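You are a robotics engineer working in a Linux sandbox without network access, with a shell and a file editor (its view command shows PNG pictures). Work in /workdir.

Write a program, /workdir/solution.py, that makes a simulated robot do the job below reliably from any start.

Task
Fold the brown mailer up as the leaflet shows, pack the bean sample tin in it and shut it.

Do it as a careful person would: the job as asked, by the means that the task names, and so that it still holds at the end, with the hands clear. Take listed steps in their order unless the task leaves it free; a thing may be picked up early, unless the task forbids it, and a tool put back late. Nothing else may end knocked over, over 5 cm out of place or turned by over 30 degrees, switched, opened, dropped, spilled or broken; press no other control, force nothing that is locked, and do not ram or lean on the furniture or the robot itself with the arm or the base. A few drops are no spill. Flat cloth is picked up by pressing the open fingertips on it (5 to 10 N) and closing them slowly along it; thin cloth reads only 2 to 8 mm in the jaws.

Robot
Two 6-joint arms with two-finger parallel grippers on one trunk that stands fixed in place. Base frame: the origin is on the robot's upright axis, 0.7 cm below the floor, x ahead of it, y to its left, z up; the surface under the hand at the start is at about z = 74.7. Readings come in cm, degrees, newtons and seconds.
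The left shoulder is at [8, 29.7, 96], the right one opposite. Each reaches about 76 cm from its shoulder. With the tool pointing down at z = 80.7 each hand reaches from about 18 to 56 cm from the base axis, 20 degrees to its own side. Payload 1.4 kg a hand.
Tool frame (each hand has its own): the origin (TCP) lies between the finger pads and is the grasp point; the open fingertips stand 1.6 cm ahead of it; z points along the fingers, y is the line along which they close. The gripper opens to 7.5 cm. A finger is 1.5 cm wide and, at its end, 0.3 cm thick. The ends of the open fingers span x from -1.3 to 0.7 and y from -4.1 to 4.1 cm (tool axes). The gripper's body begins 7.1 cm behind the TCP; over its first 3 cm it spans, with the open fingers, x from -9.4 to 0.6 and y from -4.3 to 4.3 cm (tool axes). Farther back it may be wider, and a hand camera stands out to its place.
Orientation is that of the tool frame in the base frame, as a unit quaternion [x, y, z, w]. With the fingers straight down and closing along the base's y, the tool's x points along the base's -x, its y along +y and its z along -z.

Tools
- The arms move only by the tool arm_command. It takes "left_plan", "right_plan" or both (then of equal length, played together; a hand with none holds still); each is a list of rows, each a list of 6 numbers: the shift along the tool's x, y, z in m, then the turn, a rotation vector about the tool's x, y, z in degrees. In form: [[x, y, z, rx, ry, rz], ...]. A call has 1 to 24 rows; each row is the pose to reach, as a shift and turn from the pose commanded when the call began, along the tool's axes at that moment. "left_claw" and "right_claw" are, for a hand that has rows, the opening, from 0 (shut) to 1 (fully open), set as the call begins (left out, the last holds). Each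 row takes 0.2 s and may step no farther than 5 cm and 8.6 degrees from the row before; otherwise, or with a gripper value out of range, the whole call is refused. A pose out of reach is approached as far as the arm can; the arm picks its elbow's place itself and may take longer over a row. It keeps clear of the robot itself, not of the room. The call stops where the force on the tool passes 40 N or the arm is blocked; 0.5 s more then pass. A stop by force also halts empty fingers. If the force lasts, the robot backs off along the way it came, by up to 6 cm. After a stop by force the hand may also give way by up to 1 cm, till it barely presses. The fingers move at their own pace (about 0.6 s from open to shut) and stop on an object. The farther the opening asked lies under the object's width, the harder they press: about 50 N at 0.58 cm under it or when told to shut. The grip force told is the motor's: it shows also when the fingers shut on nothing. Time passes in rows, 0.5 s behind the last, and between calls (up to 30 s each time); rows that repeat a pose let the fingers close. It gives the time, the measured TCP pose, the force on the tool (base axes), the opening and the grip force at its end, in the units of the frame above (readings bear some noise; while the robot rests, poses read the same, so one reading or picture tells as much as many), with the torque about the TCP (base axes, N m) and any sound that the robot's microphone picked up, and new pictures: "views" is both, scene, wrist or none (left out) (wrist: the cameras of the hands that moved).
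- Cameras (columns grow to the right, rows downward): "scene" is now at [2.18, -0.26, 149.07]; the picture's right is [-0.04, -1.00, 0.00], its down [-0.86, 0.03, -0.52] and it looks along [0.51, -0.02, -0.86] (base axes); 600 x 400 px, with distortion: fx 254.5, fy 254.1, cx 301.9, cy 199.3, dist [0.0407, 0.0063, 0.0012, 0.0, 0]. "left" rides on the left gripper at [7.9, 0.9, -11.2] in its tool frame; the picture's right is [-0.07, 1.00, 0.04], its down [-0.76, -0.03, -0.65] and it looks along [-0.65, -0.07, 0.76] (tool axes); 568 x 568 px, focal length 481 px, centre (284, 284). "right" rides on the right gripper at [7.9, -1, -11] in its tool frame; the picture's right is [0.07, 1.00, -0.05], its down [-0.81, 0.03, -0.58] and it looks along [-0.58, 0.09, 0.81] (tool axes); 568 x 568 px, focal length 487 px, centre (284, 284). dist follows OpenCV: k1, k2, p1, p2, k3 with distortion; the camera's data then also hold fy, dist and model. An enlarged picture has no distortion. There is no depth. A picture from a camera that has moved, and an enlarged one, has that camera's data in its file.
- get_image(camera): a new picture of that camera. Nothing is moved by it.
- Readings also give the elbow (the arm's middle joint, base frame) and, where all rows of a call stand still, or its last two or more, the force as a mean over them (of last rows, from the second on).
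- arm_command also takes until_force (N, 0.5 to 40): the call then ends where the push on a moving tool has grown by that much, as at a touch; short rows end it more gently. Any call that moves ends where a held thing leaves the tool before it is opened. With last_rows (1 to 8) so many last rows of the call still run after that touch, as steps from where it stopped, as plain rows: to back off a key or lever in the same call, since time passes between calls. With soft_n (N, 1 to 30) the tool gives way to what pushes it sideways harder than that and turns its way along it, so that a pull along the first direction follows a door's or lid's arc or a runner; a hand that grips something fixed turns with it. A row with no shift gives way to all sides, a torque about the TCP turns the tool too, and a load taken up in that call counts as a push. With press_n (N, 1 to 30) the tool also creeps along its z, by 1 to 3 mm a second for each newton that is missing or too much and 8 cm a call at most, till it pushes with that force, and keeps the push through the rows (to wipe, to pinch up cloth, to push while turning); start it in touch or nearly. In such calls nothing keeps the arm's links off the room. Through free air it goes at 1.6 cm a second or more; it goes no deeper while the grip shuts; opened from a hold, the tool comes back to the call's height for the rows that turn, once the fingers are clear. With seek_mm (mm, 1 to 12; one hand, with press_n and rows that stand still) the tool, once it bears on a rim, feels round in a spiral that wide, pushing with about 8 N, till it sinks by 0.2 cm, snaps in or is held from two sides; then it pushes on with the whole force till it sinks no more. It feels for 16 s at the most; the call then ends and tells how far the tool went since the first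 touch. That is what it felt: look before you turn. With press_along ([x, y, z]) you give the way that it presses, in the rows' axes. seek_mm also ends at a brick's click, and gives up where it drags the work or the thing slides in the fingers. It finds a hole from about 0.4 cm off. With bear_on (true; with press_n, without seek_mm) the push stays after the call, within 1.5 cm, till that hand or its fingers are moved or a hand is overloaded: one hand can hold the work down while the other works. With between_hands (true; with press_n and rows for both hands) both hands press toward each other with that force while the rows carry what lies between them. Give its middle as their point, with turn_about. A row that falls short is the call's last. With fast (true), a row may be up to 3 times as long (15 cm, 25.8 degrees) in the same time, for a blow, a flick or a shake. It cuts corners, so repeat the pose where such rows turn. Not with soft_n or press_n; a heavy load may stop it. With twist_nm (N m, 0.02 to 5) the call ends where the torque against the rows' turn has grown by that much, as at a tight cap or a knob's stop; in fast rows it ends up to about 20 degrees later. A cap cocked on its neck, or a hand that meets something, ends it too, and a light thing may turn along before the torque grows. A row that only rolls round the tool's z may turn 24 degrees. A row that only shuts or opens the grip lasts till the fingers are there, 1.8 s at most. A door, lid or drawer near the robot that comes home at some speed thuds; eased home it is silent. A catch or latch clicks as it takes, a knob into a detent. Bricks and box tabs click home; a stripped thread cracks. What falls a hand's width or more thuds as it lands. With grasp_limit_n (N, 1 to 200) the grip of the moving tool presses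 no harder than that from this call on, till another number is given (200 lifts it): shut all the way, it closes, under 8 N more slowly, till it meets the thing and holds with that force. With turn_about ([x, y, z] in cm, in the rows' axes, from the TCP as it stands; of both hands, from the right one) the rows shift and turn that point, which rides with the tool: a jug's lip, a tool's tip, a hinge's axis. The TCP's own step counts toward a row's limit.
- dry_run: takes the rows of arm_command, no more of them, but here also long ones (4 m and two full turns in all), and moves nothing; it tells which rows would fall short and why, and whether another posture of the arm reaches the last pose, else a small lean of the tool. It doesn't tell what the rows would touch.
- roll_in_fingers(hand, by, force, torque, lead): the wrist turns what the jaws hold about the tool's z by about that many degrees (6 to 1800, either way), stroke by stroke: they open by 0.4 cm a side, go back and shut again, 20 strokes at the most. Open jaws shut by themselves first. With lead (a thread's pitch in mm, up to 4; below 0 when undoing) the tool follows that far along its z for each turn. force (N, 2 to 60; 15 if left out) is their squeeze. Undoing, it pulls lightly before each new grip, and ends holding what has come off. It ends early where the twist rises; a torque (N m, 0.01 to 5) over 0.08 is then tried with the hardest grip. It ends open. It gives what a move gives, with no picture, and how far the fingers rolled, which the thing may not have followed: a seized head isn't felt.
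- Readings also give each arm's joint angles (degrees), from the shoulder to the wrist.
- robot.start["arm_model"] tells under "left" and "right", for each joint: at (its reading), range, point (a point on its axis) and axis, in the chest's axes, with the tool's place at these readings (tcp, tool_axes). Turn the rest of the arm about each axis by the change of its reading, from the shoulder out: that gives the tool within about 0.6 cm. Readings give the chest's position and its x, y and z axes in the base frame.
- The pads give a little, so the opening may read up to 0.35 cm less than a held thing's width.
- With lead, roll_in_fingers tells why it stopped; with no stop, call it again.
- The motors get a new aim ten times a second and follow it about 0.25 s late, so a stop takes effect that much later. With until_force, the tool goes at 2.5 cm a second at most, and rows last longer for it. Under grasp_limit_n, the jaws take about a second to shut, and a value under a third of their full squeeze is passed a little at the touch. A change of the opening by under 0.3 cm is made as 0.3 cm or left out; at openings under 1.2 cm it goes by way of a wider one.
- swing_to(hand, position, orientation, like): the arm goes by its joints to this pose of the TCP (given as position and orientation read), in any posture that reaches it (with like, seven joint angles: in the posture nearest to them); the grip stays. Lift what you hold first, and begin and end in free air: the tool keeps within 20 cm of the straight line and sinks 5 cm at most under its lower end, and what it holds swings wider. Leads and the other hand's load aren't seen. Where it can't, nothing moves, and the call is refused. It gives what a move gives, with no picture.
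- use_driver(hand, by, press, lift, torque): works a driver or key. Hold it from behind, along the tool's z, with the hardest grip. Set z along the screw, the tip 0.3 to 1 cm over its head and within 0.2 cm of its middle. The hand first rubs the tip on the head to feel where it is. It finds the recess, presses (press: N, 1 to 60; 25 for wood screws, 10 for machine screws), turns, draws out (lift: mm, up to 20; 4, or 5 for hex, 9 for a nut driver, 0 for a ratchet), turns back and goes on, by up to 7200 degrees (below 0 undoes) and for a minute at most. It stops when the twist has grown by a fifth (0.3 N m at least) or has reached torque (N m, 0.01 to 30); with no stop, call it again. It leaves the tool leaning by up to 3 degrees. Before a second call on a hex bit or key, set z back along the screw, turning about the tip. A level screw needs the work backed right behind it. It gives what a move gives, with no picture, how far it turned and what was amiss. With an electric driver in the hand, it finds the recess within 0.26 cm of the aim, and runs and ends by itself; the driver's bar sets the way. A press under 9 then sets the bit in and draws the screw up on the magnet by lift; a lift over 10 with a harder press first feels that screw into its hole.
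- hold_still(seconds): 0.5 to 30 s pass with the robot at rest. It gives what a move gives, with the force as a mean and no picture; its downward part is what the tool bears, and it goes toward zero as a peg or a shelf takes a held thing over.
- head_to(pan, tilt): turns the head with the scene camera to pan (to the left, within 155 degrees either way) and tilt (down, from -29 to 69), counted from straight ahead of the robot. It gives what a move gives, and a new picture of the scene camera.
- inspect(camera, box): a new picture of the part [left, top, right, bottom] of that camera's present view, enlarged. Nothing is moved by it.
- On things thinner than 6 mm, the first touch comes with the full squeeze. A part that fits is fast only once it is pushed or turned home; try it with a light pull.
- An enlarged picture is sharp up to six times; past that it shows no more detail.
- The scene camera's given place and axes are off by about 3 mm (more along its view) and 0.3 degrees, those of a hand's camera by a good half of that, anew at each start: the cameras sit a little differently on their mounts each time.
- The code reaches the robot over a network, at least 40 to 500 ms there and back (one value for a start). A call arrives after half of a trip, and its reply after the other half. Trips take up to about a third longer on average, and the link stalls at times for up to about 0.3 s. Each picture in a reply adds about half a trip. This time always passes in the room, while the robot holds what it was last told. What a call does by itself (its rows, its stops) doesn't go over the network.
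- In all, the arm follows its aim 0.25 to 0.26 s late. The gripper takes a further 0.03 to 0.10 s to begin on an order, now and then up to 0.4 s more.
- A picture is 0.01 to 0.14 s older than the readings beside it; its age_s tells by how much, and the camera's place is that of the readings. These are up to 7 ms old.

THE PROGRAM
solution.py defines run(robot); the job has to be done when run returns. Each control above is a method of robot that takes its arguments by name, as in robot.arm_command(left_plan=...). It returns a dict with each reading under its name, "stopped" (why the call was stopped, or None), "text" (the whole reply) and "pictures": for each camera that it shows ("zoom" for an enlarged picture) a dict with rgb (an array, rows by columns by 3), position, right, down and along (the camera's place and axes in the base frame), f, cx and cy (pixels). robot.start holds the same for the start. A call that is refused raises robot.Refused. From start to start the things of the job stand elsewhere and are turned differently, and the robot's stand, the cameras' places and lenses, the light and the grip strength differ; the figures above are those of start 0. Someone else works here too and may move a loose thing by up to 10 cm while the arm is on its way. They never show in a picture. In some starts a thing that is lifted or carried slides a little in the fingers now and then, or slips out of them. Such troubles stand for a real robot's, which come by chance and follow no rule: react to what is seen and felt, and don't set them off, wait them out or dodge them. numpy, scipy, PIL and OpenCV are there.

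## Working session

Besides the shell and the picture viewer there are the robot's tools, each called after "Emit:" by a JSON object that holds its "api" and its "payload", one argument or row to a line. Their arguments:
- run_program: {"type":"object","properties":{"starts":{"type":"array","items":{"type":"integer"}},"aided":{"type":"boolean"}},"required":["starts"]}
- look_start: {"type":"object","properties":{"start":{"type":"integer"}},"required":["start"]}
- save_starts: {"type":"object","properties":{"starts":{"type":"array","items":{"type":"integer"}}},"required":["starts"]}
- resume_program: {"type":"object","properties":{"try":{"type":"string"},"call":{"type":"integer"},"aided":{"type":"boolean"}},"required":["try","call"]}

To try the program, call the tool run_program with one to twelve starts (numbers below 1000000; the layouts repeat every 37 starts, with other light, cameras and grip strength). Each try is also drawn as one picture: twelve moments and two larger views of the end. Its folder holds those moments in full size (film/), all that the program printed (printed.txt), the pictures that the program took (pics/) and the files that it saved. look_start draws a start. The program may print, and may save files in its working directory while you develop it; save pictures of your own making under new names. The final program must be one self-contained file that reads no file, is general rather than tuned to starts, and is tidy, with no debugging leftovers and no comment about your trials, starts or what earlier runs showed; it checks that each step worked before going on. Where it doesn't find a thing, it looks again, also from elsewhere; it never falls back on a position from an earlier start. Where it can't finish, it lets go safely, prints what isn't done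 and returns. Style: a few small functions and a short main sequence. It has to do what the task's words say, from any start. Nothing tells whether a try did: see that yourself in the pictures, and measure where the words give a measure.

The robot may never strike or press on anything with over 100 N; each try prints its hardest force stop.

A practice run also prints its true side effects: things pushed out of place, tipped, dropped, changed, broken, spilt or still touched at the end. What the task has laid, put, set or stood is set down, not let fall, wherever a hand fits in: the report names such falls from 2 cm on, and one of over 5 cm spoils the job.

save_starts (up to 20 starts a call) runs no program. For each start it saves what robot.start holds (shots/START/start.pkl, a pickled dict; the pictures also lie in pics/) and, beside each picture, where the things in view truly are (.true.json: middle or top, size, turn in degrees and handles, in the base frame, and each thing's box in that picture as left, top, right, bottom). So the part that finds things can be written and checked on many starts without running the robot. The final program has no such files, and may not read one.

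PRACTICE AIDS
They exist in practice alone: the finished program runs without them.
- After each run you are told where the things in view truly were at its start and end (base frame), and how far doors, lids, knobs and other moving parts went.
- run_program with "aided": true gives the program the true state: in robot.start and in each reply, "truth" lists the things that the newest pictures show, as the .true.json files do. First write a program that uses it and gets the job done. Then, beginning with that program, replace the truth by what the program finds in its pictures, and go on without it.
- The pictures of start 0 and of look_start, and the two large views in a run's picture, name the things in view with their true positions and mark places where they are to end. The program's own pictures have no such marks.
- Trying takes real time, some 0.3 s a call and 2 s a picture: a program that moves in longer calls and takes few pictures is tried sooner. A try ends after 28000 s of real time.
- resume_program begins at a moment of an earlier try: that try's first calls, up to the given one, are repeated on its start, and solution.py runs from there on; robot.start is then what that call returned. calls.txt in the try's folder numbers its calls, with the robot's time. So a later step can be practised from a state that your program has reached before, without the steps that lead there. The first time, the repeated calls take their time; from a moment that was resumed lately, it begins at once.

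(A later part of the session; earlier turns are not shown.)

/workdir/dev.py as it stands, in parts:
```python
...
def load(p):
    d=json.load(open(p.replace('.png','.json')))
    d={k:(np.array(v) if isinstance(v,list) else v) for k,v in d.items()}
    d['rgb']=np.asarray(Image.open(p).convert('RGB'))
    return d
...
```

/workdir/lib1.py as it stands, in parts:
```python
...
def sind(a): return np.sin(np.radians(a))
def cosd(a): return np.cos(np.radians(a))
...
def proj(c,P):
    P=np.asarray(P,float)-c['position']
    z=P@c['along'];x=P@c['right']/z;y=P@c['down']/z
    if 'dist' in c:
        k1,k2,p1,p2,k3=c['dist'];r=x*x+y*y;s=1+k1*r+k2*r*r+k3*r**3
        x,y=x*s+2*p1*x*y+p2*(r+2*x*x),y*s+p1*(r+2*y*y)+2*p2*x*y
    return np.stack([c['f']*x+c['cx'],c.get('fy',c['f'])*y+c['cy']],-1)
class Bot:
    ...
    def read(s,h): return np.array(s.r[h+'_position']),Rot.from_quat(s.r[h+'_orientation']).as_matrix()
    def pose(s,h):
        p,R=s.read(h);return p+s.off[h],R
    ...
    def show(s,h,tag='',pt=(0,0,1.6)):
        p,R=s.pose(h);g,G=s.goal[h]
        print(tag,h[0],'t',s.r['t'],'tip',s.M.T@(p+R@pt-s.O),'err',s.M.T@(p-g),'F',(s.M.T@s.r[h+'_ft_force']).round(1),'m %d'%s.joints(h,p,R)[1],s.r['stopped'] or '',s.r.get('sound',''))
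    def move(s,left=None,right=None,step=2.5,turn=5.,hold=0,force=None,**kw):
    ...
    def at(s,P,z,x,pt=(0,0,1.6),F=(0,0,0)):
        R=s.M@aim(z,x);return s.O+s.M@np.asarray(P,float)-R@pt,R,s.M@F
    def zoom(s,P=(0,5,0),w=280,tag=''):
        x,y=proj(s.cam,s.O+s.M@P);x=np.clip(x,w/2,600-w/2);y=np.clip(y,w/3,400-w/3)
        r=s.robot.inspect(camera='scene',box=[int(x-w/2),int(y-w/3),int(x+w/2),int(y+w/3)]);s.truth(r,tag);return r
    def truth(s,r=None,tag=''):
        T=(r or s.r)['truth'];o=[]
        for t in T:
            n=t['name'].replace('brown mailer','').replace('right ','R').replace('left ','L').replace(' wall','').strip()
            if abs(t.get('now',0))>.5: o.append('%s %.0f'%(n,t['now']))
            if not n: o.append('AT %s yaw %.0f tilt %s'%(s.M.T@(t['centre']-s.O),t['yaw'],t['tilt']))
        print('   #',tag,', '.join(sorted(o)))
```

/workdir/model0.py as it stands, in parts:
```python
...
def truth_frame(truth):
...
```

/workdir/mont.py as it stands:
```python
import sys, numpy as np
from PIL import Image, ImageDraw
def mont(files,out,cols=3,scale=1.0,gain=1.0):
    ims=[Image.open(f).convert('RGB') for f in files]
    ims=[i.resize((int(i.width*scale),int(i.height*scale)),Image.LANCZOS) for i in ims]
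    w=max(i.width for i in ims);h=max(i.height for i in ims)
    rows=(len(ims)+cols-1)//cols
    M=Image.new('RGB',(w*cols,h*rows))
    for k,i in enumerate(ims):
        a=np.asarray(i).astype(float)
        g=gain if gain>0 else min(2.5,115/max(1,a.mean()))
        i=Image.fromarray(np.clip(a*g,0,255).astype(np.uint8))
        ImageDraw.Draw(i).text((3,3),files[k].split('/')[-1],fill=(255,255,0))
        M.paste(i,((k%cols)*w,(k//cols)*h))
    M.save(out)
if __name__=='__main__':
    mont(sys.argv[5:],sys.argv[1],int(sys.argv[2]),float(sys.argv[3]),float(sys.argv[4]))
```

Emit:
{"api": "run_program", "payload": {
  "starts": [3],
  "aided": true
}}

```text
start 3: the program ran to its end; ended at 47 s after 33 calls; force stops 0; side effects: roast box is still touched; picture: runs/007_start3/film.png
truly, at the start (base frame, cm): brown mailer middle [37.5, -1.5, 75.0], turned -86.0 degrees; bean sample tin middle [57.6, -26.7, 76.5], turned -24.0 degrees; brown mailer inside top [37.9, -1.5, 75.1], turned -86.0 degrees; brown mailer right inner wall middle [38.9, -22.4, 75.0], turned to 0.0 degrees (shut 90.0, open 0.0); brown mailer right wall top middle [38.6, -18.9, 75.0], turned to 0.0 degrees (shut 90.0, open 0.0); brown mailer right outer wall middle [38.4, -15.5, 75.0], turned to 0.0 degrees (shut 90.0, open 0.0); brown mailer right front ear middle [28.7, -15.6, 75.0], turned to -0.0 degrees (shut 90.0, open 0.0); brown mailer left front ear middle [26.9, 11.3, 75.0], turned to -0.0 degrees (shut 90.0, open 0.0); brown mailer front wall middle [27.7, -2.2, 75.0], turned to 0.0 degrees (shut 90.0, open 0.0); brown mailer right back ear middle [48.0, -14.3, 75.0], turned to 0.0 degrees (shut 90.0, open 0.0); brown mailer left outer wall middle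 [36.5, 12.5, 75.0], turned to 0.0 degrees (shut 90.0, open 0.0); brown mailer left wall top middle [36.3, 15.9, 75.0], turned to 0.0 degrees (shut 90.0, open 0.0); brown mailer left inner wall middle [36.1, 19.4, 75.0], turned to 0.0 degrees (shut 90.0, open 0.0); brown mailer left back ear middle [46.2, 12.6, 75.0], turned to 0.0 degrees (shut 90.0, open 0.0); brown mailer back wall middle [47.3, -0.8, 75.0], turned to -0.0 degrees (shut 90.0, open 0.0); brown mailer right lid wing middle [57.8, -12.2, 75.0], turned to 0.0 degrees (shut 90.0, open 0.0)
truly, at the end (base frame, cm): brown mailer middle [37.5, -1.4, 75.0], turned -86.0 degrees; bean sample tin middle [57.6, -26.7, 76.5], turned -24.0 degrees; brown mailer inside top [37.9, -1.4, 75.1], turned -86.0 degrees; brown mailer front wall middle [27.7, -2.1, 75.0], turned to 0.0 degrees (shut 90.0, open 0.0); brown mailer right inner wall middle [38.9, -22.3, 75.0], turned to 0.4 degrees (shut 90.0, open 0.0); brown mailer left outer wall middle [36.5, 12.6, 75.0], turned to 0.0 degrees (shut 90.0, open 0.0); brown mailer back wall middle [47.2, -0.8, 75.0], turned to 0.0 degrees (shut 90.0, open 0.0); brown mailer right wall top middle [38.6, -18.9, 75.0], turned to 0.3 degrees (shut 90.0, open 0.0); brown mailer left front ear middle [26.9, 11.4, 75.0], turned to 0.0 degrees (shut 90.0, open 0.0); brown mailer left wall top middle [36.3, 16.0, 75.0], turned to -0.0 degrees (shut 90.0, open 0.0); brown mailer left back ear middle [46.2, 12.7, 75.0], turned to 0.0 degrees (shut 90.0, open 0.0); brown mailer right outer wall middle [38.4, -15.4, 75.0], turned to -0.0 degrees (shut 90.0, open 0.0); brown mailer left inner wall middle [36.1, 19.5, 75.0], turned to -0.0 degrees (shut 90.0, open 0.0); brown mailer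 right back ear middle [48.0, -14.2, 75.0], turned to 0.0 degrees (shut 90.0, open 0.0); brown mailer right front ear middle [28.7, -15.5, 75.0], turned to 0.0 degrees (shut 90.0, open 0.0); brown mailer lid middle [56.9, -0.1, 75.0], turned to -0.0 degrees (shut 90.0, open 0.0)
truly, parts that move: brown mailer right inner wall turns from 90 (shut) to 0 (open) degrees: 0 at the start, 0 to 5.8 on the way, 0.4 at the end; brown mailer right wall top turns from 90 (shut) to 0 (open) degrees: 0 at the start, 0 to 5.6 on the way, 0.3 at the end; brown mailer right outer wall turns from 90 (shut) to 0 (open) degrees: 0 at the start, 0 to 1.2 on the way, -0 at the end; brown mailer right front ear turns from 90 (shut) to 0 (open) degrees: -0 at the start, -0 to -0 on the way, 0 at the end; brown mailer left front ear turns from 90 (shut) to 0 (open) degrees: -0 at the start, -0 to -0 on the way, 0 at the end; brown mailer front wall turns from 90 (shut) to 0 (open) degrees: 0 at the start, 0 to 0 on the way, 0 at the end; brown mailer right back ear turns from 90 (shut) to 0 (open) degrees: 0 at the start, 0 to 0 on the way, 0 at the end; brown mailer left outer wall turns from 90 (shut) to 0 (open) degrees: 0 at the start, 0 to 0 on the way, 0 at the end
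.03  0.17] yaw -86 tilt 0
4 r t 21.1 tip [23.93  0.14 -0.51] err [ 0.86  0.11 -0.49] F [11.8  2.8 -1.3] m 24  
   #  AT [-0.01  0.03  0.17] yaw -86 tilt 0
5 r t 22.2 tip [23.93  0.14 -0.48] err [ 0.86  0.11 -0.46] F [13.5  5.3 -3.4] m 24  
   #  AT [-0.01  0.03  0.17] yaw -86 tilt 0
6 r t 23.4 tip [23.92  0.14 -0.14] err [ 0.85  0.11 -0.12] F [13.7  5.1 -3.4] m 24  
   #  AT [-0.01  0.03  0.17] yaw -86 tilt 0, Rinner 2, Rwall top 1
7 r t 24.5 tip [23.88  0.16  0.36] err [0.82 0.13 0.38] F [13.1  5.6 -3.1] m 23  
   #  AT [-0.01  0.03  0.17] yaw -86 tilt 0, Rinner 4, Rwall top 4
8 r t 25.6 tip [23.79  0.12  0.81] err [0.72 0.1  0.83] F [12.4  4.3 -2.8] m 22  
   #  AT [-0.01  0.03  0.17] yaw -86 tilt 0, Rinner 6, Rwall top 6
   #  AT [-0.01  0.03  0.17] yaw -86 tilt 0, Rinner 1
 r t 31.0 tip [26.2   0.18 -0.14] err [ 0.16  0.16 -0.14] F [0.1 0.3 1.3] m 33  
 r t 33.4 tip [24.1   0.31 -0.5 ] err [ 1.    0.26 -0.5 ] F [ 9.1  2.6 -1.4] m 40  
   #  AT [-0.11  0.04  0.17] yaw -86 tilt 0, Rinner 1
 r t 34.9 tip [23.9   0.21 -0.6 ] err [ 0.82  0.19 -0.6 ] F [ 7.8 -4.3  5. ] m 40  
   #  AT [-0.11  0.04  0.17] yaw -86 tilt 0, Rinner 1
0 r t 36.4 tip [23.89  0.21 -0.57] err [ 0.81  0.19 -0.57] F [ 9.1 -4.   4.1] m 40  
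   #  AT [-0.11  0.04  0.17] yaw -86 tilt 0, Rinner 1
1 r t 37.6 tip [23.9   0.21 -0.54] err [ 0.82  0.19 -0.54] F [10.4 -2.   1.9] m 40  
   #  AT [-0.11  0.04  0.17] yaw -86 tilt 0, Rinner 1
2 r t 38.7 tip [23.9   0.22 -0.52] err [ 0.82  0.2  -0.52] F [10.8  1.3  0.8] m 40  
   #  AT [-0.11  0.04  0.17] yaw -86 tilt 0, Rinner 1
3 r t 39.8 tip [23.9   0.22 -0.49] err [ 0.82  0.2  -0.49] F [12.1  2.  -1. ] m 39  
   #  AT [-0.11  0.04  0.17] yaw -86 tilt 0, Rinner 1
4 r t 40.9 tip [23.9   0.25 -0.44] err [ 0.82  0.23 -0.44] F [10.4  2.  -1.7] m 39  
   #  AT [-0.11  0.04  0.17] yaw -86 tilt 0, Rinner 1
5 r t 42.0 tip [23.86  0.24 -0.37] err [ 0.78  0.21 -0.37] F [10.4  1.9 -4.4] m 39  
   #  AT [-0.11  0.04  0.17] yaw -86 tilt 0, Rinner 1
6 r t 43.1 tip [23.87  0.26  0.04] err [0.79 0.23 0.04] F [10.7  2.1 -3.4] m 39  
   #  AT [-0.11  0.04  0.17] yaw -86 tilt 0, Rinner 1, Router 1, Rwall top 1
7 r t 44.2 tip [23.83  0.24  0.47] err [0.75 0.21 0.47] F [11.   1.2 -3.5] m 38  
   #  AT [-0.11  0.04  0.17] yaw -86 tilt 0, Rinner 3, Router 1, Rwall top 3
8 r t 45.3 tip [23.78  0.12  0.95] err [0.7  0.11 0.95] F [10.   1.8 -3.3] m 37  
   #  AT [-0.11  0.04  0.17] yaw -86 tilt 0, Rinner 5, Router 1, Rwall top 5
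   #  AT [-0.11  0.04  0.17] yaw -86 tilt 0
```

```bash
cd /workdir; d=$(ls -d runs/* | tail -1); head -c 1900 $d/printed.txt; python3 mont.py /tmp/a.png 2 .8 0 $(ls $d/pics/*zoom.png | tail -6)
```

```text
 r t 11.3 tip [26.12  0.15 -0.33] err [ 0.1   0.11 -0.32] F [-1.1 -0.4  0.9] m 16  
 r t 13.7 tip [24.08  0.17 -0.54] err [ 1.01  0.12 -0.52] F [10.2  3.4 -0.3] m 24  
   #  AT [-0.01  0.03  0.17] yaw -86 tilt 0
 r t 15.2 tip [23.93  0.11 -0.64] err [ 0.86  0.08 -0.62] F [ 8.5 -4.9  5.7] m 24  
   #  AT [-0.01  0.03  0.17] yaw -86 tilt 0
0 r t 16.7 tip [23.93  0.1  -0.62] err [ 0.86  0.08 -0.6 ] F [ 9.3 -3.9  4.3] m 24  
   #  AT [-0.01  0.03  0.17] yaw -86 tilt 0
1 r t 17.8 tip [23.93  0.11 -0.59] err [ 0.86  0.09 -0.57] F [ 9.5 -1.6  3.3] m 24  
   #  AT [-0.01  0.03  0.17] yaw -86 tilt 0
2 r t 18.9 tip [23.94  0.11 -0.57] err [ 0.87  0.09 -0.55] F [ 9.7 -0.7  1.9] m 24  
   #  AT [-0.01  0.03  0.17] yaw -86 tilt 0
3 r t 20.0 tip [23.94  0.13 -0.54] err [ 0.87  0.1  -0.52] F [11.8  2.1  0.5] m 24  
   #  AT [-0.01  0.03  0.17] yaw -86 tilt 0
4 r t 21.1 tip [23.93  0.14 -0.51] err [ 0.86  0.11 -0.49] F [11.8  2.8 -1.3] m 24  
   #  AT [-0.01  0.03  0.17] yaw -86 tilt 0
5 r t 22.2 tip [23.93  0.14 -0.48] err [ 0.86  0.11 -0.46] F [13.5  5.3 -3.4] m 24  
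   #  AT [-0.01  0.03  0.17] yaw -86 tilt 0
6 r t 23.4 tip [23.92  0.14 -0.14] err [ 0.85  0.11 -0.12] F [13.7  5.1 -3.4] m 24  
   #  AT [-0.01  0.03  0.17] yaw -86 tilt 0, Rinner 2, Rwall top 1
7 r t 24.5 tip [23.88  0.16  0.36] err [0.82 0.13 0.38] F [13.1  5.6 -3.1] m 23  
   #  AT [-0.01  0.03  0.17] yaw -86 tilt 0, Rinner 4, Rwall top 4
8 r t 25.6 tip [23.79  0.12  0.81] err [0.72 0.1  0.83] F [12.4  4.3 -2.8] m 22  
   #  AT [-0.01  0.03  0.17] yaw -86 tilt 0, Rinner 6, Rwall top 6
   #  AT [-0.01  0.03  0.17] yaw -86 tilt 0, Rinner 1
 r t 31.0 tip [26.2   0.18 -0.14] err [ 0.16  0.16 -0.14] F [0.1 0.3 1.3] m 33  
 r t 33.4 tip [24.1   0.31 -0.5 ] err [ 1.    0.26 -0.5 ] F [ 9.1  2.6 -1.4] m 40  
   #  AT [-0.11  0.04  0.17] yaw -86 tilt 0, Rinner 1
 r t 34.9 tip [23.9   0.21 -0.6 ] err [ 0.82  0.19 -0.6 ] F [ 7
```

View /tmp/a.png

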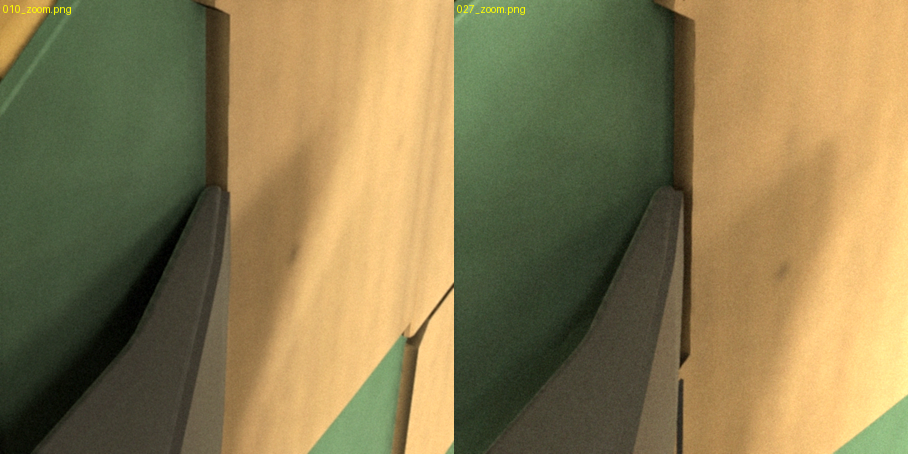

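```bash
cd /workdir; cat > e3.py <<'E'
def run(robot):
    b=Bot(robot);b.O,b.M=truth_frame(robot.start['truth']);b.off={'left':np.array([0,0,-.4]),'right':np.array([.1,-.3,-.15])}
    b.cam=robot.head_to(pan=0,tilt=62)['pictures']['scene']
    zl=[.5,.2,-1];xl=[-.6,-1,0]
    x=[0,-1,0];pt=(0,-1.5-.1,1.6)
    b.move(left=b.at([-4,0,4],zl,xl),left_claw=0)
    b.move(left=[b.at([-4,0,.3],zl,xl),b.at([-4,0,.3],zl,xl,F=[0,0,-20])],step=1)
    zz=lambda t:[-sind(t),0,-cosd(t)]
    z=zz(50)
    b.move(right=b.at([26,0,4],z,x,pt),right_claw=.4)
    b.move(right=[b.at([25.5,0,0.1],z,x,pt),b.at([25.5,0,0.1],z,x,pt,[0,0,-2]),b.at([24,0,0.1],z,x,pt,[-2,0,-2]),b.at([23.8,0,0.1],z,x,pt,[-10,0,-2])],step=.7);b.show('right',pt=pt)
    arc=lambda a,r,u0:[u0+r*cosd(a),0,.15+r*sind(a)]
    for a in (15,30,45):
        b.move(right=b.at(arc(a,6.4,17.45),z,x,pt,[-9*cosd(a),0,-9*sind(a)]),step=.4,views='wrist');b.show('right',a,pt=pt);b.truth()
    b.move(right=b.at([27,0,5],z,x,pt),views='wrist');b.truth(tag='released')
    pt=(0,0,1.6)
    b.move(right=b.at([26,0,.4],zz(62),x,pt),right_claw=0)
    b.move(right=b.at([21,0,.3],zz(62),x,pt,[0,0,-1]),step=1,views='wrist');b.show('right',pt=pt);b.truth()
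    b.move(right=b.at([17,0,.3],zz(62),x,pt,[0,0,-1]),step=1,views='wrist');b.show('right',pt=pt);b.truth()
    b.move(right=b.at([15,0,.3],zz(62),x,pt,[0,0,-1]),step=1,views='wrist');b.show('right',pt=pt);b.truth()
    for top in (45,70,90,120):
        b.move(right=[b.at(arc(a,4.6,10.85),zz(62),x,pt) for a in np.linspace(6,top-4,8)],views='wrist');b.show('right',top);b.truth()
        b.move(right=[b.at(arc(a,4.6,10.85),zz(62),x,pt) for a in np.linspace(top-4,6,8)]+[b.at([23,0,.6],zz(62),x,pt)]);b.zoom(tag='released')
        robot.hold_still(seconds=10);b.zoom(tag='10 s')
    robot.hold_still(seconds=30);b.zoom(tag='40 s')
E
cat lib1.py model0.py e3.py > solution.py
```

```text
(no output)
```

Emit:
{"api": "run_program", "payload": {
  "starts": [3],
  "aided": true
}}

```text
start 3: the program ran to its end; ended at 130 s after 35 calls; force stops 0; side effects: roast box is still touched; picture: runs/008_start3/film.png
truly, at the start (base frame, cm): brown mailer middle [37.5, -1.5, 75.0], turned -86.0 degrees; bean sample tin middle [57.6, -26.7, 76.5], turned -24.0 degrees; brown mailer inside top [37.9, -1.5, 75.1], turned -86.0 degrees; brown mailer right inner wall middle [38.9, -22.4, 75.0], turned to 0.0 degrees (shut 90.0, open 0.0); brown mailer right wall top middle [38.6, -18.9, 75.0], turned to 0.0 degrees (shut 90.0, open 0.0); brown mailer right outer wall middle [38.4, -15.5, 75.0], turned to 0.0 degrees (shut 90.0, open 0.0); brown mailer right front ear middle [28.7, -15.6, 75.0], turned to -0.0 degrees (shut 90.0, open 0.0); brown mailer left front ear middle [26.9, 11.3, 75.0], turned to -0.0 degrees (shut 90.0, open 0.0); brown mailer front wall middle [27.7, -2.2, 75.0], turned to 0.0 degrees (shut 90.0, open 0.0); brown mailer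 right back ear middle [48.0, -14.3, 75.0], turned to 0.0 degrees (shut 90.0, open 0.0); brown mailer left outer wall middle [36.5, 12.5, 75.0], turned to 0.0 degrees (shut 90.0, open 0.0); brown mailer left wall top middle [36.3, 15.9, 75.0], turned to 0.0 degrees (shut 90.0, open 0.0); brown mailer left inner wall middle [36.1, 19.4, 75.0], turned to 0.0 degrees (shut 90.0, open 0.0); brown mailer left back ear middle [46.2, 12.6, 75.0], turned to 0.0 degrees (shut 90.0, open 0.0); brown mailer back wall middle [47.3, -0.8, 75.0], turned to -0.0 degrees (shut 90.0, open 0.0); brown mailer right lid wing middle [57.8, -12.2, 75.0], turned to 0.0 degrees (shut 90.0, open 0.0)
truly, at the end (base frame, cm): brown mailer middle [37.8, 2.8, 75.0], turned -82.0 degrees; bean sample tin middle [57.6, -26.7, 76.5], turned -24.0 degrees; brown mailer inside top [38.2, 2.9, 75.1], turned -82.0 degrees; brown mailer right inner wall middle [40.6, -17.9, 75.0], turned to 0.0 degrees (shut 90.0, open 0.0); brown mailer front wall middle [28.2, 1.5, 75.0], turned to 0.1 degrees (shut 90.0, open 0.0); brown mailer left outer wall middle [36.0, 16.7, 75.0], turned to 0.0 degrees (shut 90.0, open 0.0); brown mailer right wall top middle [40.2, -14.5, 75.0], turned to -0.0 degrees (shut 90.0, open 0.0); brown mailer back wall middle [47.6, 4.1, 75.0], turned to -0.0 degrees (shut 90.0, open 0.0); brown mailer left front ear middle [26.5, 14.9, 75.0], turned to 0.0 degrees (shut 90.0, open 0.0); brown mailer left wall top middle [35.5, 20.1, 75.0], turned to -0.0 degrees (shut 90.0, open 0.0); brown mailer left back ear middle [45.6, 17.5, 75.0], turned to 0.1 degrees (shut 90.0, open 0.0); brown mailer right outer wall middle [39.7, -11.1, 75.0], turned to 0.0 degrees (shut 90.0, open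 0.0); brown mailer right front ear middle [30.1, -11.8, 75.0], turned to 0.0 degrees (shut 90.0, open 0.0); brown mailer left inner wall middle [35.0, 23.5, 75.0], turned to -0.0 degrees (shut 90.0, open 0.0); brown mailer right back ear middle [49.2, -9.3, 75.0], turned to 0.0 degrees (shut 90.0, open 0.0); brown mailer lid middle [57.1, 5.4, 75.0], turned to -0.0 degrees (shut 90.0, open 0.0)
truly, parts that move: brown mailer right inner wall turns from 90 (shut) to 0 (open) degrees: 0 at the start, 0 to 5.8 on the way, 0 at the end; brown mailer right wall top turns from 90 (shut) to 0 (open) degrees: 0 at the start, -0.1 to 4.5 on the way, -0 at the end; brown mailer right outer wall turns from 90 (shut) to 0 (open) degrees: 0 at the start, 0 to 0 on the way, 0 at the end; brown mailer right front ear turns from 90 (shut) to 0 (open) degrees: -0 at the start, -0 to -0 on the way, 0 at the end; brown mailer left front ear turns from 90 (shut) to 0 (open) degrees: -0 at the start, -0 to -0 on the way, 0 at the end; brown mailer front wall turns from 90 (shut) to 0 (open) degrees: 0 at the start, 0 to 0.1 on the way, 0.1 at the end; brown mailer right back ear turns from 90 (shut) to 0 (open) degrees: 0 at the start, 0 to 0 on the way, 0 at the end; brown mailer left outer wall turns from 90 (shut) to 0 (open) degrees: 0 at the start, 0 to 0 on the way, 0 at the end
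 r t 11.6 tip [23.91  0.21 -0.06] err [ 0.09  0.19 -0.16] F [12.   4.6 -1.8] m 38  
15 r t 13.4 tip [21.32 -0.13  2.38] err [-2.16 -0.1   0.55] F [ 2.7  4.1 -2.3] m 34  
   #  AT [-0.01  0.03  0.17] yaw -86 tilt 0
30 r t 15.3 tip [21.28 -0.7   3.13] err [-1.62 -0.62 -0.23] F [ 2.1  4.9 -3.4] m 34  
   #  AT [-0.01  0.03  0.17] yaw -86 tilt 0
45 r t 17.2 tip [21.19 -0.84  3.56] err [-0.77 -0.77 -1.12] F [ 2.7  1.9 -3.9] m 35  
   #  AT [-0.01  0.03  0.17] yaw -86 tilt 0
   # released AT [-0.01  0.03  0.17] yaw -86 tilt 0
 r t 22.0 tip [23.64  0.07 -0.15] err [ 2.58  0.05 -0.35] F [14.8  2.3  0.5] m 31  
   #  AT [-0.4   0.16  0.17] yaw -86 tilt 0
 r t 24.4 tip [21.29  1.35 -0.11] err [ 4.19  1.25 -0.24] F [22.4  3.6  4.9] m 34  
   #  AT [-2.47  0.6   0.17] yaw -84 tilt 0
 r t 26.7 tip [19.56  1.84 -0.28] err [ 4.48  1.71 -0.45] F [27.1  0.8 14. ] m 31  
   #  AT [-4.08  0.61  0.17] yaw -83 tilt 0
45 r t 29.4 tip [19.17  2.01  1.24] err [ 4.7   1.87 -1.72] F [21.4  2.3  0.7] m 35  
   #  AT [-4.38  0.63  0.17] yaw -82 tilt 0, Rinner 6, Rwall top 4
   # released AT [-4.38  0.63  0.17] yaw -82 tilt 0
   # 10 s AT [-4.38  0.63  0.17] yaw -82 tilt 0
70 r t 47.7 tip [12.62  0.01  4.43] err [-0.11  0.01  0.08] F [ 3.5  6.1 -3.3] m 26  
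   #  AT [-4.38  0.63  0.17] yaw -82 tilt 0
   # released AT [-4.38  0.63  0.17] yaw -82 tilt 0
   # 10 s AT [-4.38  0.63  0.17] yaw -82 tilt 0
90 r t 65.6 tip [11.09 -0.12  4.78] err [-0.08 -0.11  0.04] F [ 3.8  5.  -3.7] m 26  
   #  AT [-4.38  0.63  0.17] yaw -82 tilt 0
   # released AT [-4.38  0.63  0.17] yaw -82 tilt 0
   # 10 s AT [-4.28  0.62  0.17] yaw -82 tilt 0
120 r t 83.4 tip [ 8.79 -0.2   4.05] err [-0.04 -0.19 -0.23] F [-0.1  0.6  3.1] m 26  
   #  AT [-4.28  0.62  0.17] yaw -82 tilt 0
   # released AT [-4.28  0.62  0.17] yaw -82 tilt 0
   # 10 s AT [-4.28  0.62  0.17] yaw -82 tilt 0
   # 40 s AT [-4.28  0.62  0.17] yaw -82 tilt 0
```

```bash
cd /workdir; d=$(ls -d runs/* | tail -1); head -c -1900 $d/printed.txt; python3 mont.py /tmp/a.png 5 .55 0 $(ls $d/pics/*right.png | tail -10)
```

```text
 r
```

View /tmp/a.png

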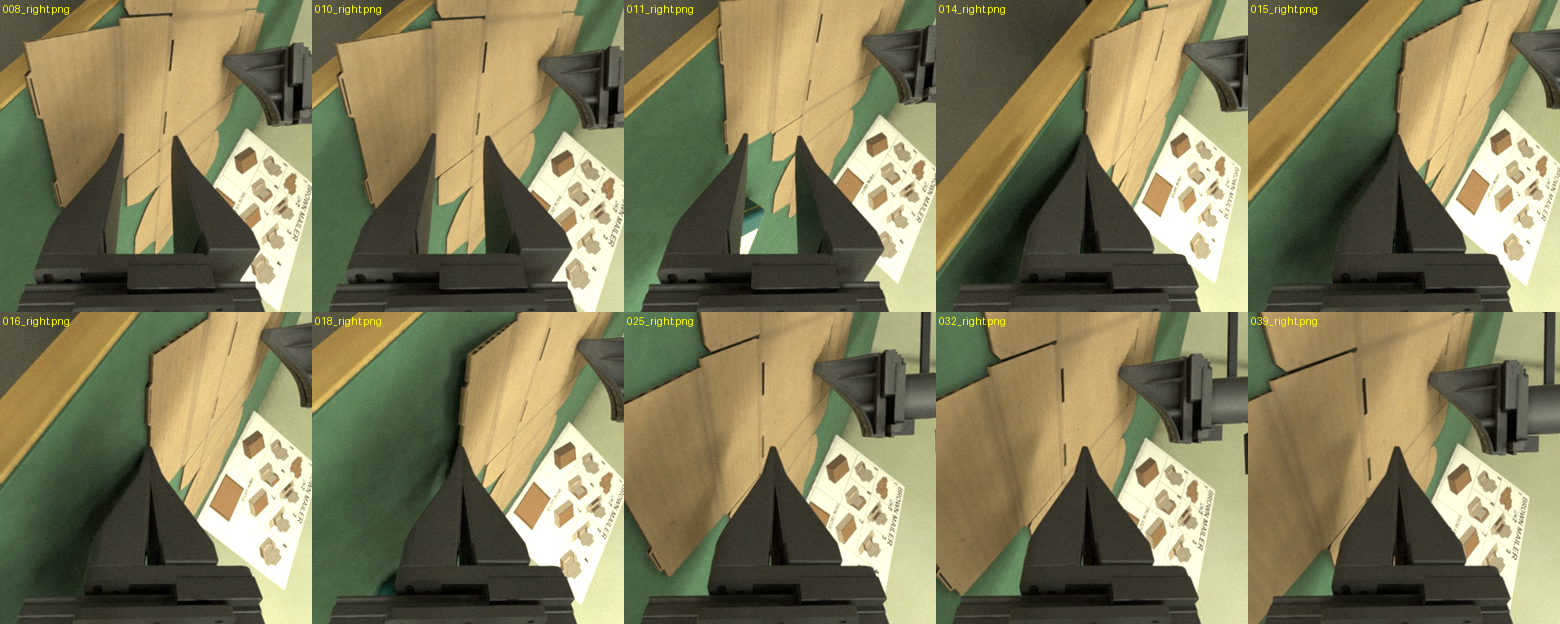

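```bash
cd /workdir
cat > /tmp/r.py <<'E'
import sys;sys.path.insert(0,'/workdir')
exec(open('lib1.py').read());exec(open('model0.py').read())
import json
from PIL import Image
ims=[]
for s in range(20):
    d=pickle.load(open(f'shots/{s}/start.pkl','rb'));t=json.load(open(f'shots/{s}/pics/000_scene.true.json'))['things']
    O,M=truth_frame(t);S=3.4
    u,v=np.meshgrid(np.arange(-50*S,60*S)/S,np.arange(55*S,-32*S,-1)/S)
    P=O+u[...,None]*M[:,0]+v[...,None]*M[:,1];c=d['pictures']['scene']
    p=(proj(c,P)-.5).astype(np.float32);im=cv2.remap(c['rgb'],p[...,0],p[...,1],cv2.INTER_CUBIC)
    px=lambda P:tuple(int(a) for a in ((M.T@(np.array(P)-O))[:2]*[S,-S]+[50*S,55*S]))
    for y in (30,-30): cv2.circle(im,px([6,y,0]),5,(255,0,0) if y>0 else (0,0,255),-1)
    cv2.line(im,px([6,30,0]),px([6,-30,0]),(255,255,0));cv2.putText(im,str(s),(3,14),0,.5,(255,255,0));ims.append(im)
    for x in t:
        if x['name']=='leaflet': print(x,M.T@(x['centre']-O))
Image.fromarray(np.vstack([np.hstack(ims[i*5:i*5+5]) for i in range(4)])).save('/tmp/a.png')
E
python3 /tmp/r.py
```

```text
{'name': 'leaflet', 'centre': [57.4, 48.3, 87.6], 'size': [42.0, 19.3, 26.5], 'yaw': -42.0, 'tilt': 0, 'foot_top_z': [74.4, 100.9], 'box': [189, 29, 294, 168]} [20.85 40.02 13.21]
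```

View /tmp/a.png

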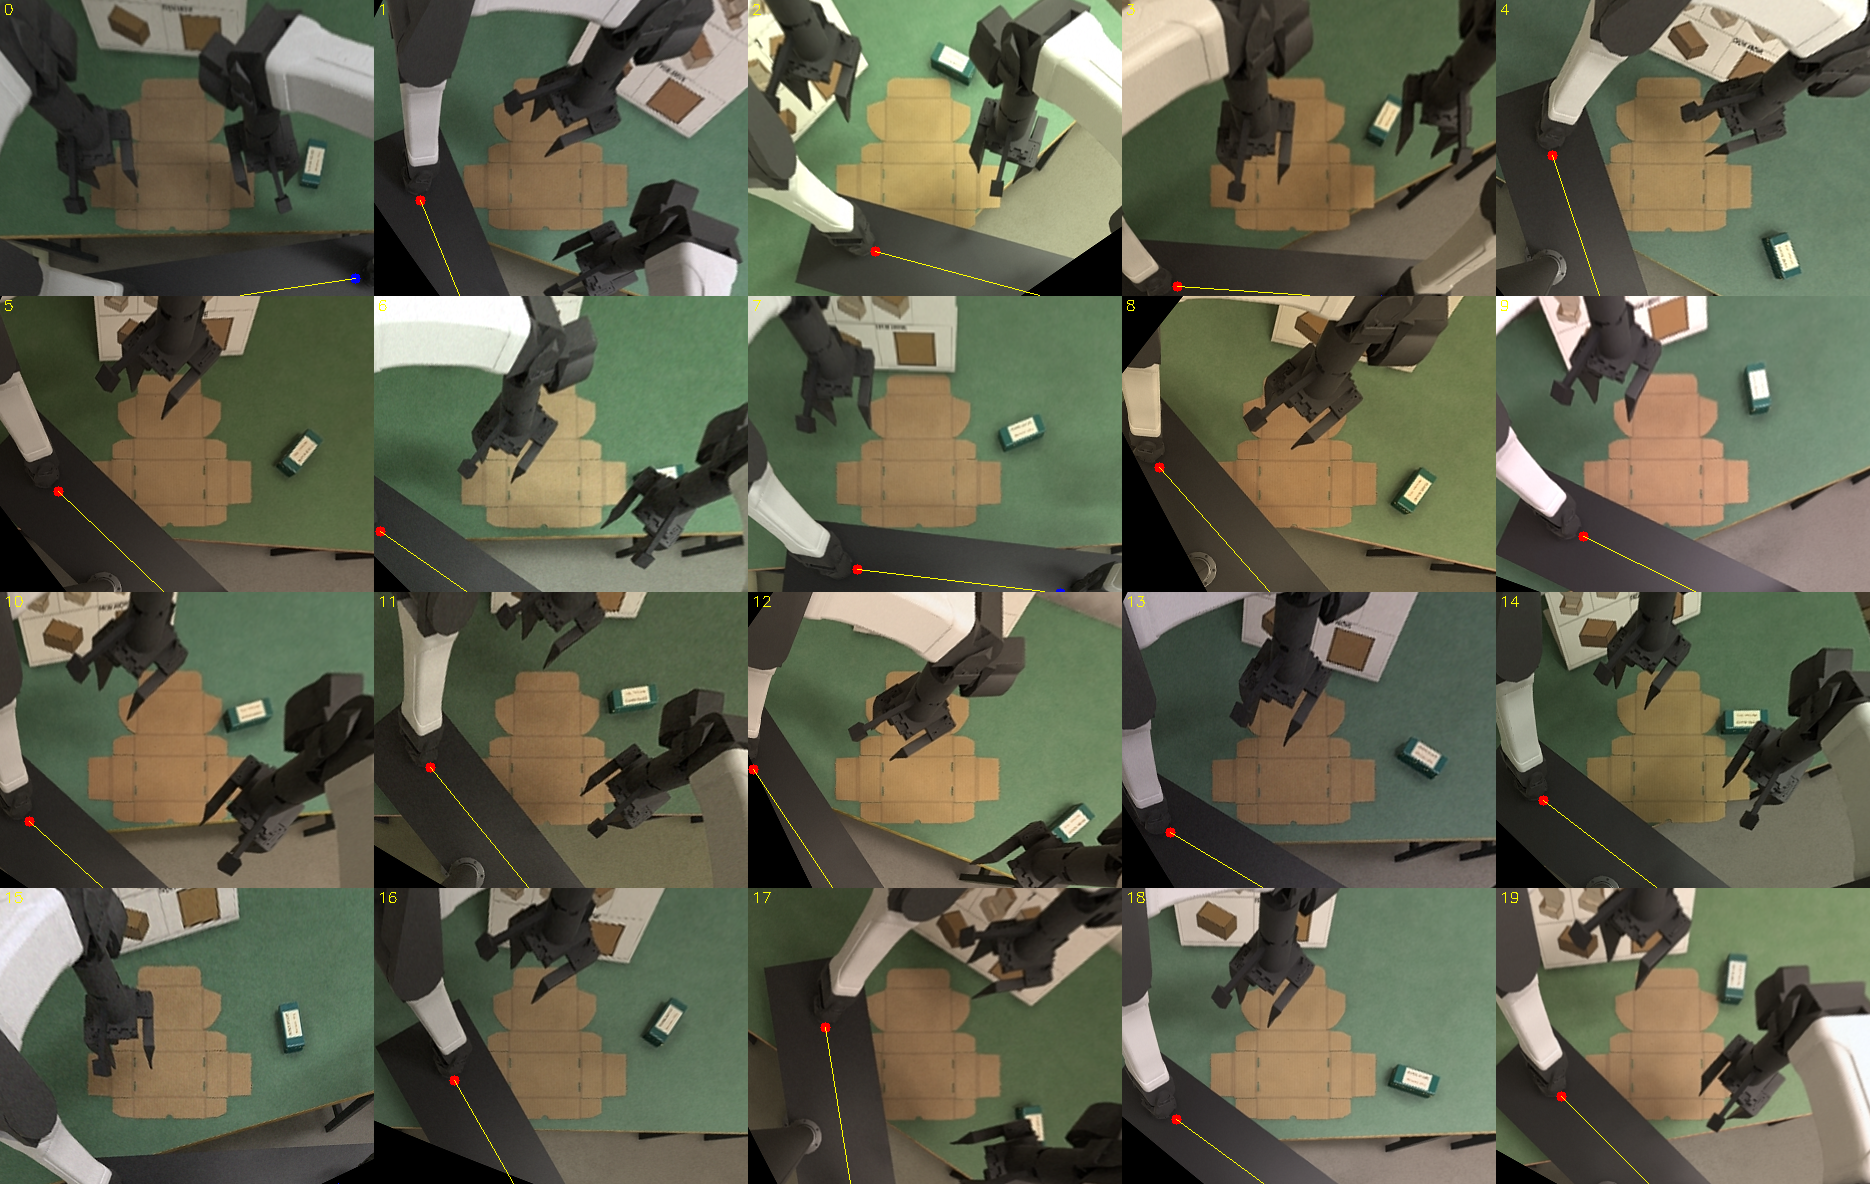

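```bash
cd /workdir
cat > e3.py <<'E'
def run(robot):
    b=Bot(robot);b.O,b.M=truth_frame(robot.start['truth']);b.off={'left':np.array([0,0,-.4]),'right':np.array([.1,-.3,-.15])}
    b.cam=robot.head_to(pan=0,tilt=62)['pictures']['scene']
    zl=[.5,.2,-1];xl=[-.6,-1,0]
    x=[0,-1,0];pt=(0,-3-.1,1.6)
    b.move(left=b.at([-4,0,4],zl,xl),left_claw=0)
    b.move(left=[b.at([-4,0,.3],zl,xl),b.at([-4,0,.3],zl,xl,F=[0,0,-25])],step=1)
    zz=lambda t:[-sind(t),0,-cosd(t)]
    arc=lambda a,r,u0:[u0+r*cosd(a),0,.05+r*sind(a)]
    for tilt in (20,35,50,10):
        z=zz(tilt)
        b.move(right=b.at([25.5,0,3],z,x,pt),right_claw=.8)
        b.move(right=[b.at([25,0,0],z,x,pt),b.at([25,0,0],z,x,pt,[0,0,-5]),b.at([24,0,0],z,x,pt,[-5,0,-5]),b.at([23.8,0,0],z,x,pt,[-12,0,-6])],step=.7);b.show('right',pt=pt)
        for a,dn in ((0,4),(2,3),(8,2),(15,1),(25,0),(35,0),(45,0),(60,0),(75,0)):
            b.move(right=b.at(arc(a,6.4,17.45),z,x,pt,[-12*cosd(a),0,-12*sind(a)-dn]),step=.3,views='wrist');b.show('right',a,pt=pt);b.truth()
            if np.linalg.norm(b.pose('right')[0]-b.goal['right'][0])>2: break
        else: break
    b.move(right=b.at([25,0,9],z,x,pt),views='wrist');b.truth(tag='released')
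    robot.hold_still(seconds=30);b.zoom(tag='30 s')
E
cat lib1.py model0.py e3.py > solution.py
```

```text
(no output)
```

Emit:
{"api": "run_program", "payload": {
  "starts": [3],
  "aided": true
}}

```text
start 3: the program ran to its end; ended at 120 s after 45 calls; force stops 0; side effects: roast box is still touched; picture: runs/009_start3/film.png
truly, at the start (base frame, cm): brown mailer middle [37.5, -1.5, 75.0], turned -86.0 degrees; bean sample tin middle [57.6, -26.7, 76.5], turned -24.0 degrees; brown mailer inside top [37.9, -1.5, 75.1], turned -86.0 degrees; brown mailer right inner wall middle [38.9, -22.4, 75.0], turned to 0.0 degrees (shut 90.0, open 0.0); brown mailer right wall top middle [38.6, -18.9, 75.0], turned to 0.0 degrees (shut 90.0, open 0.0); brown mailer right outer wall middle [38.4, -15.5, 75.0], turned to 0.0 degrees (shut 90.0, open 0.0); brown mailer right front ear middle [28.7, -15.6, 75.0], turned to -0.0 degrees (shut 90.0, open 0.0); brown mailer left front ear middle [26.9, 11.3, 75.0], turned to -0.0 degrees (shut 90.0, open 0.0); brown mailer front wall middle [27.7, -2.2, 75.0], turned to 0.0 degrees (shut 90.0, open 0.0); brown mailer right back ear middle [48.0, -14.3, 75.0], turned to 0.0 degrees (shut 90.0, open 0.0); brown mailer left outer wall middle [36.5, 12.5, 75.0], turned to 0.0 degrees (shut 90.0, open 0.0); brown mailer left wall top middle [36.3, 15.9, 75.0], turned to 0.0 degrees (shut 90.0, open 0.0); brown mailer left inner wall middle [36.1, 19.4, 75.0], turned to 0.0 degrees (shut 90.0, open 0.0); brown mailer left back ear middle [46.2, 12.6, 75.0], turned to 0.0 degrees (shut 90.0, open 0.0); brown mailer back wall middle [47.3, -0.8, 75.0], turned to -0.0 degrees (shut 90.0, open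 0.0); brown mailer right lid wing middle [57.8, -12.2, 75.0], turned to 0.0 degrees (shut 90.0, open 0.0)
truly, at the end (base frame, cm): brown mailer middle [37.5, -1.4, 75.0], turned -86.0 degrees; bean sample tin middle [57.6, -26.7, 76.5], turned -24.0 degrees; brown mailer inside top [37.9, -1.4, 75.1], turned -86.0 degrees; brown mailer left outer wall middle [36.5, 12.5, 75.0], turned to 0.0 degrees (shut 90.0, open 0.0); brown mailer right inner wall middle [38.8, -21.9, 76.6], turned to 23.6 degrees (shut 90.0, open 0.0); brown mailer front wall middle [27.7, -2.1, 75.0], turned to 0.0 degrees (shut 90.0, open 0.0); brown mailer right wall top middle [38.6, -18.9, 75.0], turned to 6.5 degrees (shut 90.0, open 0.0); brown mailer left front ear middle [26.9, 11.4, 75.0], turned to 0.0 degrees (shut 90.0, open 0.0); brown mailer back wall middle [47.3, -0.8, 75.0], turned to 0.0 degrees (shut 90.0, open 0.0); brown mailer left wall top middle [36.3, 16.0, 75.0], turned to -0.0 degrees (shut 90.0, open 0.0); brown mailer left back ear middle [46.2, 12.7, 75.0], turned to 0.0 degrees (shut 90.0, open 0.0); brown mailer right outer wall middle [38.4, -15.4, 75.0], turned to 0.0 degrees (shut 90.0, open 0.0); brown mailer left inner wall middle [36.0, 19.4, 75.0], turned to -0.0 degrees (shut 90.0, open 0.0); brown mailer right front ear middle [28.7, -15.5, 75.0], turned to 0.0 degrees (shut 90.0, open 0.0); brown mailer right back ear middle [48.0, -14.2, 75.0], turned to 0.0 degrees (shut 90.0, open 0.0); brown mailer lid middle [56.9, -0.1, 75.0], turned to -0.0 degrees (shut 90.0, open 0.0)
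truly, parts that move: brown mailer right inner wall turns from 90 (shut) to 0 (open) degrees: 0 at the start, 0 to 52.2 on the way, 23.6 at the end; brown mailer right wall top turns from 90 (shut) to 0 (open) degrees: 0 at the start, 0 to 18.7 on the way, 6.5 at the end; brown mailer right outer wall turns from 90 (shut) to 0 (open) degrees: 0 at the start, 0 to 9.2 on the way, 0 at the end; brown mailer right front ear turns from 90 (shut) to 0 (open) degrees: -0 at the start, -0 to -0 on the way, 0 at the end; brown mailer left front ear turns from 90 (shut) to 0 (open) degrees: -0 at the start, -0 to -0 on the way, 0 at the end; brown mailer front wall turns from 90 (shut) to 0 (open) degrees: 0 at the start, 0 to 0 on the way, 0 at the end; brown mailer right back ear turns from 90 (shut) to 0 (open) degrees: 0 at the start, 0 to 0 on the way, 0 at the end; brown mailer left outer wall turns from 90 (shut) to 0 (open) degrees: 0 at the start, 0 to 0 on the way, 0 at the end

 r t 54.2 tip [22.46 -0.26 -0.07] err [-1.29 -0.26 -0.06] F [ 6.5  4.2 -0.9] m 38  
0 r t 56.1 tip [22.36 -0.42  0.17] err [-1.4  -0.38  0.14] F [ 1.1 -4.8  0.8] m 37  
   #  AT [-0.01  0.03  0.17] yaw -86 tilt 0, Rinner 11, Rwall top 5
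2 r t 58.0 tip [22.33 -0.36  0.31] err [-1.43 -0.33  0.06] F [ 2.  -2.4 -1.8] m 37  
   #  AT [-0.01  0.03  0.17] yaw -86 tilt 0, Rinner 11, Rwall top 5
8 r t 60.2 tip [22.22 -0.37  0.78] err [-1.45 -0.31 -0.14] F [ 2.3  0.4 -3.3] m 36  
   #  AT [-0.11  0.04  0.17] yaw -86 tilt 0, Rinner 12, Router 1, Rwall top 6
15 r t 62.4 tip [21.76 -0.68  1.59] err [-1.73 -0.57 -0.09] F [ 3.7  5.1 -3.6] m 35  
   #  AT [-0.11  0.04  0.17] yaw -86 tilt 0, Rinner 14, Router 4, Rwall top 8
25 r t 64.7 tip [21.13 -0.46  2.33] err [-1.97 -0.41 -0.39] F [ 0.   1.9 -3.7] m 35  
   #  AT [-0.11  0.04  0.17] yaw -86 tilt 0, Rinner 13, Router 9, Rwall top 8
 r t 70.0 tip [23.16  0.51  0.04] err [-0.58  0.49  0.11] F [11.1 -2.1  3.7] m 53  
0 r t 71.3 tip [23.25  0.41  0.05] err [-0.55  0.39  0.06] F [ 9.2 -2.6  2.5] m 52  
   #  AT [-0.11  0.04  0.17] yaw -86 tilt 0, Rinner 9, Rwall top 4
2 r t 72.9 tip [23.22  0.43  0.18] err [-0.57  0.41 -0.03] F [ 7.8  3.5 -1.3] m 52  
   #  AT [-0.11  0.04  0.17] yaw -86 tilt 0, Rinner 9, Rwall top 4
8 r t 74.6 tip [23.15  0.44  0.65] err [-0.59  0.42 -0.23] F [ 8.  -0.4 -2.2] m 51  
   #  AT [-0.11  0.04  0.17] yaw -86 tilt 0, Rinner 12, Rwall top 5
15 r t 76.3 tip [22.9   0.49  1.42] err [-0.68  0.44 -0.22] F [ 7.9 -0.1 -2.2] m 50  
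   #  AT [-0.11  0.04  0.17] yaw -86 tilt 0, Rinner 16, Rwall top 9
25 r t 78.2 tip [22.34  0.45  2.47] err [-0.86  0.45 -0.22] F [ 8.7 -1.  -0.4] m 48  
   #  AT [-0.11  0.04  0.17] yaw -86 tilt 0, Rinner 22, Rwall top 14
35 r t 80.1 tip [21.87  0.46  3.13] err [-0.77  0.4  -0.53] F [ 6.5  0.1 -1. ] m 47  
   #  AT [-0.11  0.04  0.17] yaw -86 tilt 0, Rinner 26, Rwall top 17
45 r t 82.0 tip [20.98  0.37  3.58] err [-0.95  0.35 -0.95] F [ 5.1  0.5 -1.6] m 46  
   #  AT [-0.11  0.04  0.17] yaw -86 tilt 0, Rinner 36, Rwall top 18
60 r t 84.3 tip [20.11  0.3   4.2 ] err [-0.54  0.28 -1.39] F [ 4.2 -0.5 -2.7] m 44  
   #  AT [-0.11  0.04  0.17] yaw -86 tilt 0, Rinner 45, Rwall top 19
75 r t 86.8 tip [19.43  0.22  4.45] err [ 0.27  0.22 -1.85] F [ 3.4 -0.  -1.9] m 44  
   #  AT [-0.11  0.04  0.17] yaw -86 tilt 0, Rinner 52, Rwall top 19
   # released AT [-0.11  0.04  0.17] yaw -86 tilt 0, Rinner 24, Rwall top 6
   # 30 s AT [-0.11  0.04  0.17] yaw -86 tilt 0, Rinner 24, Rwall top 6
```

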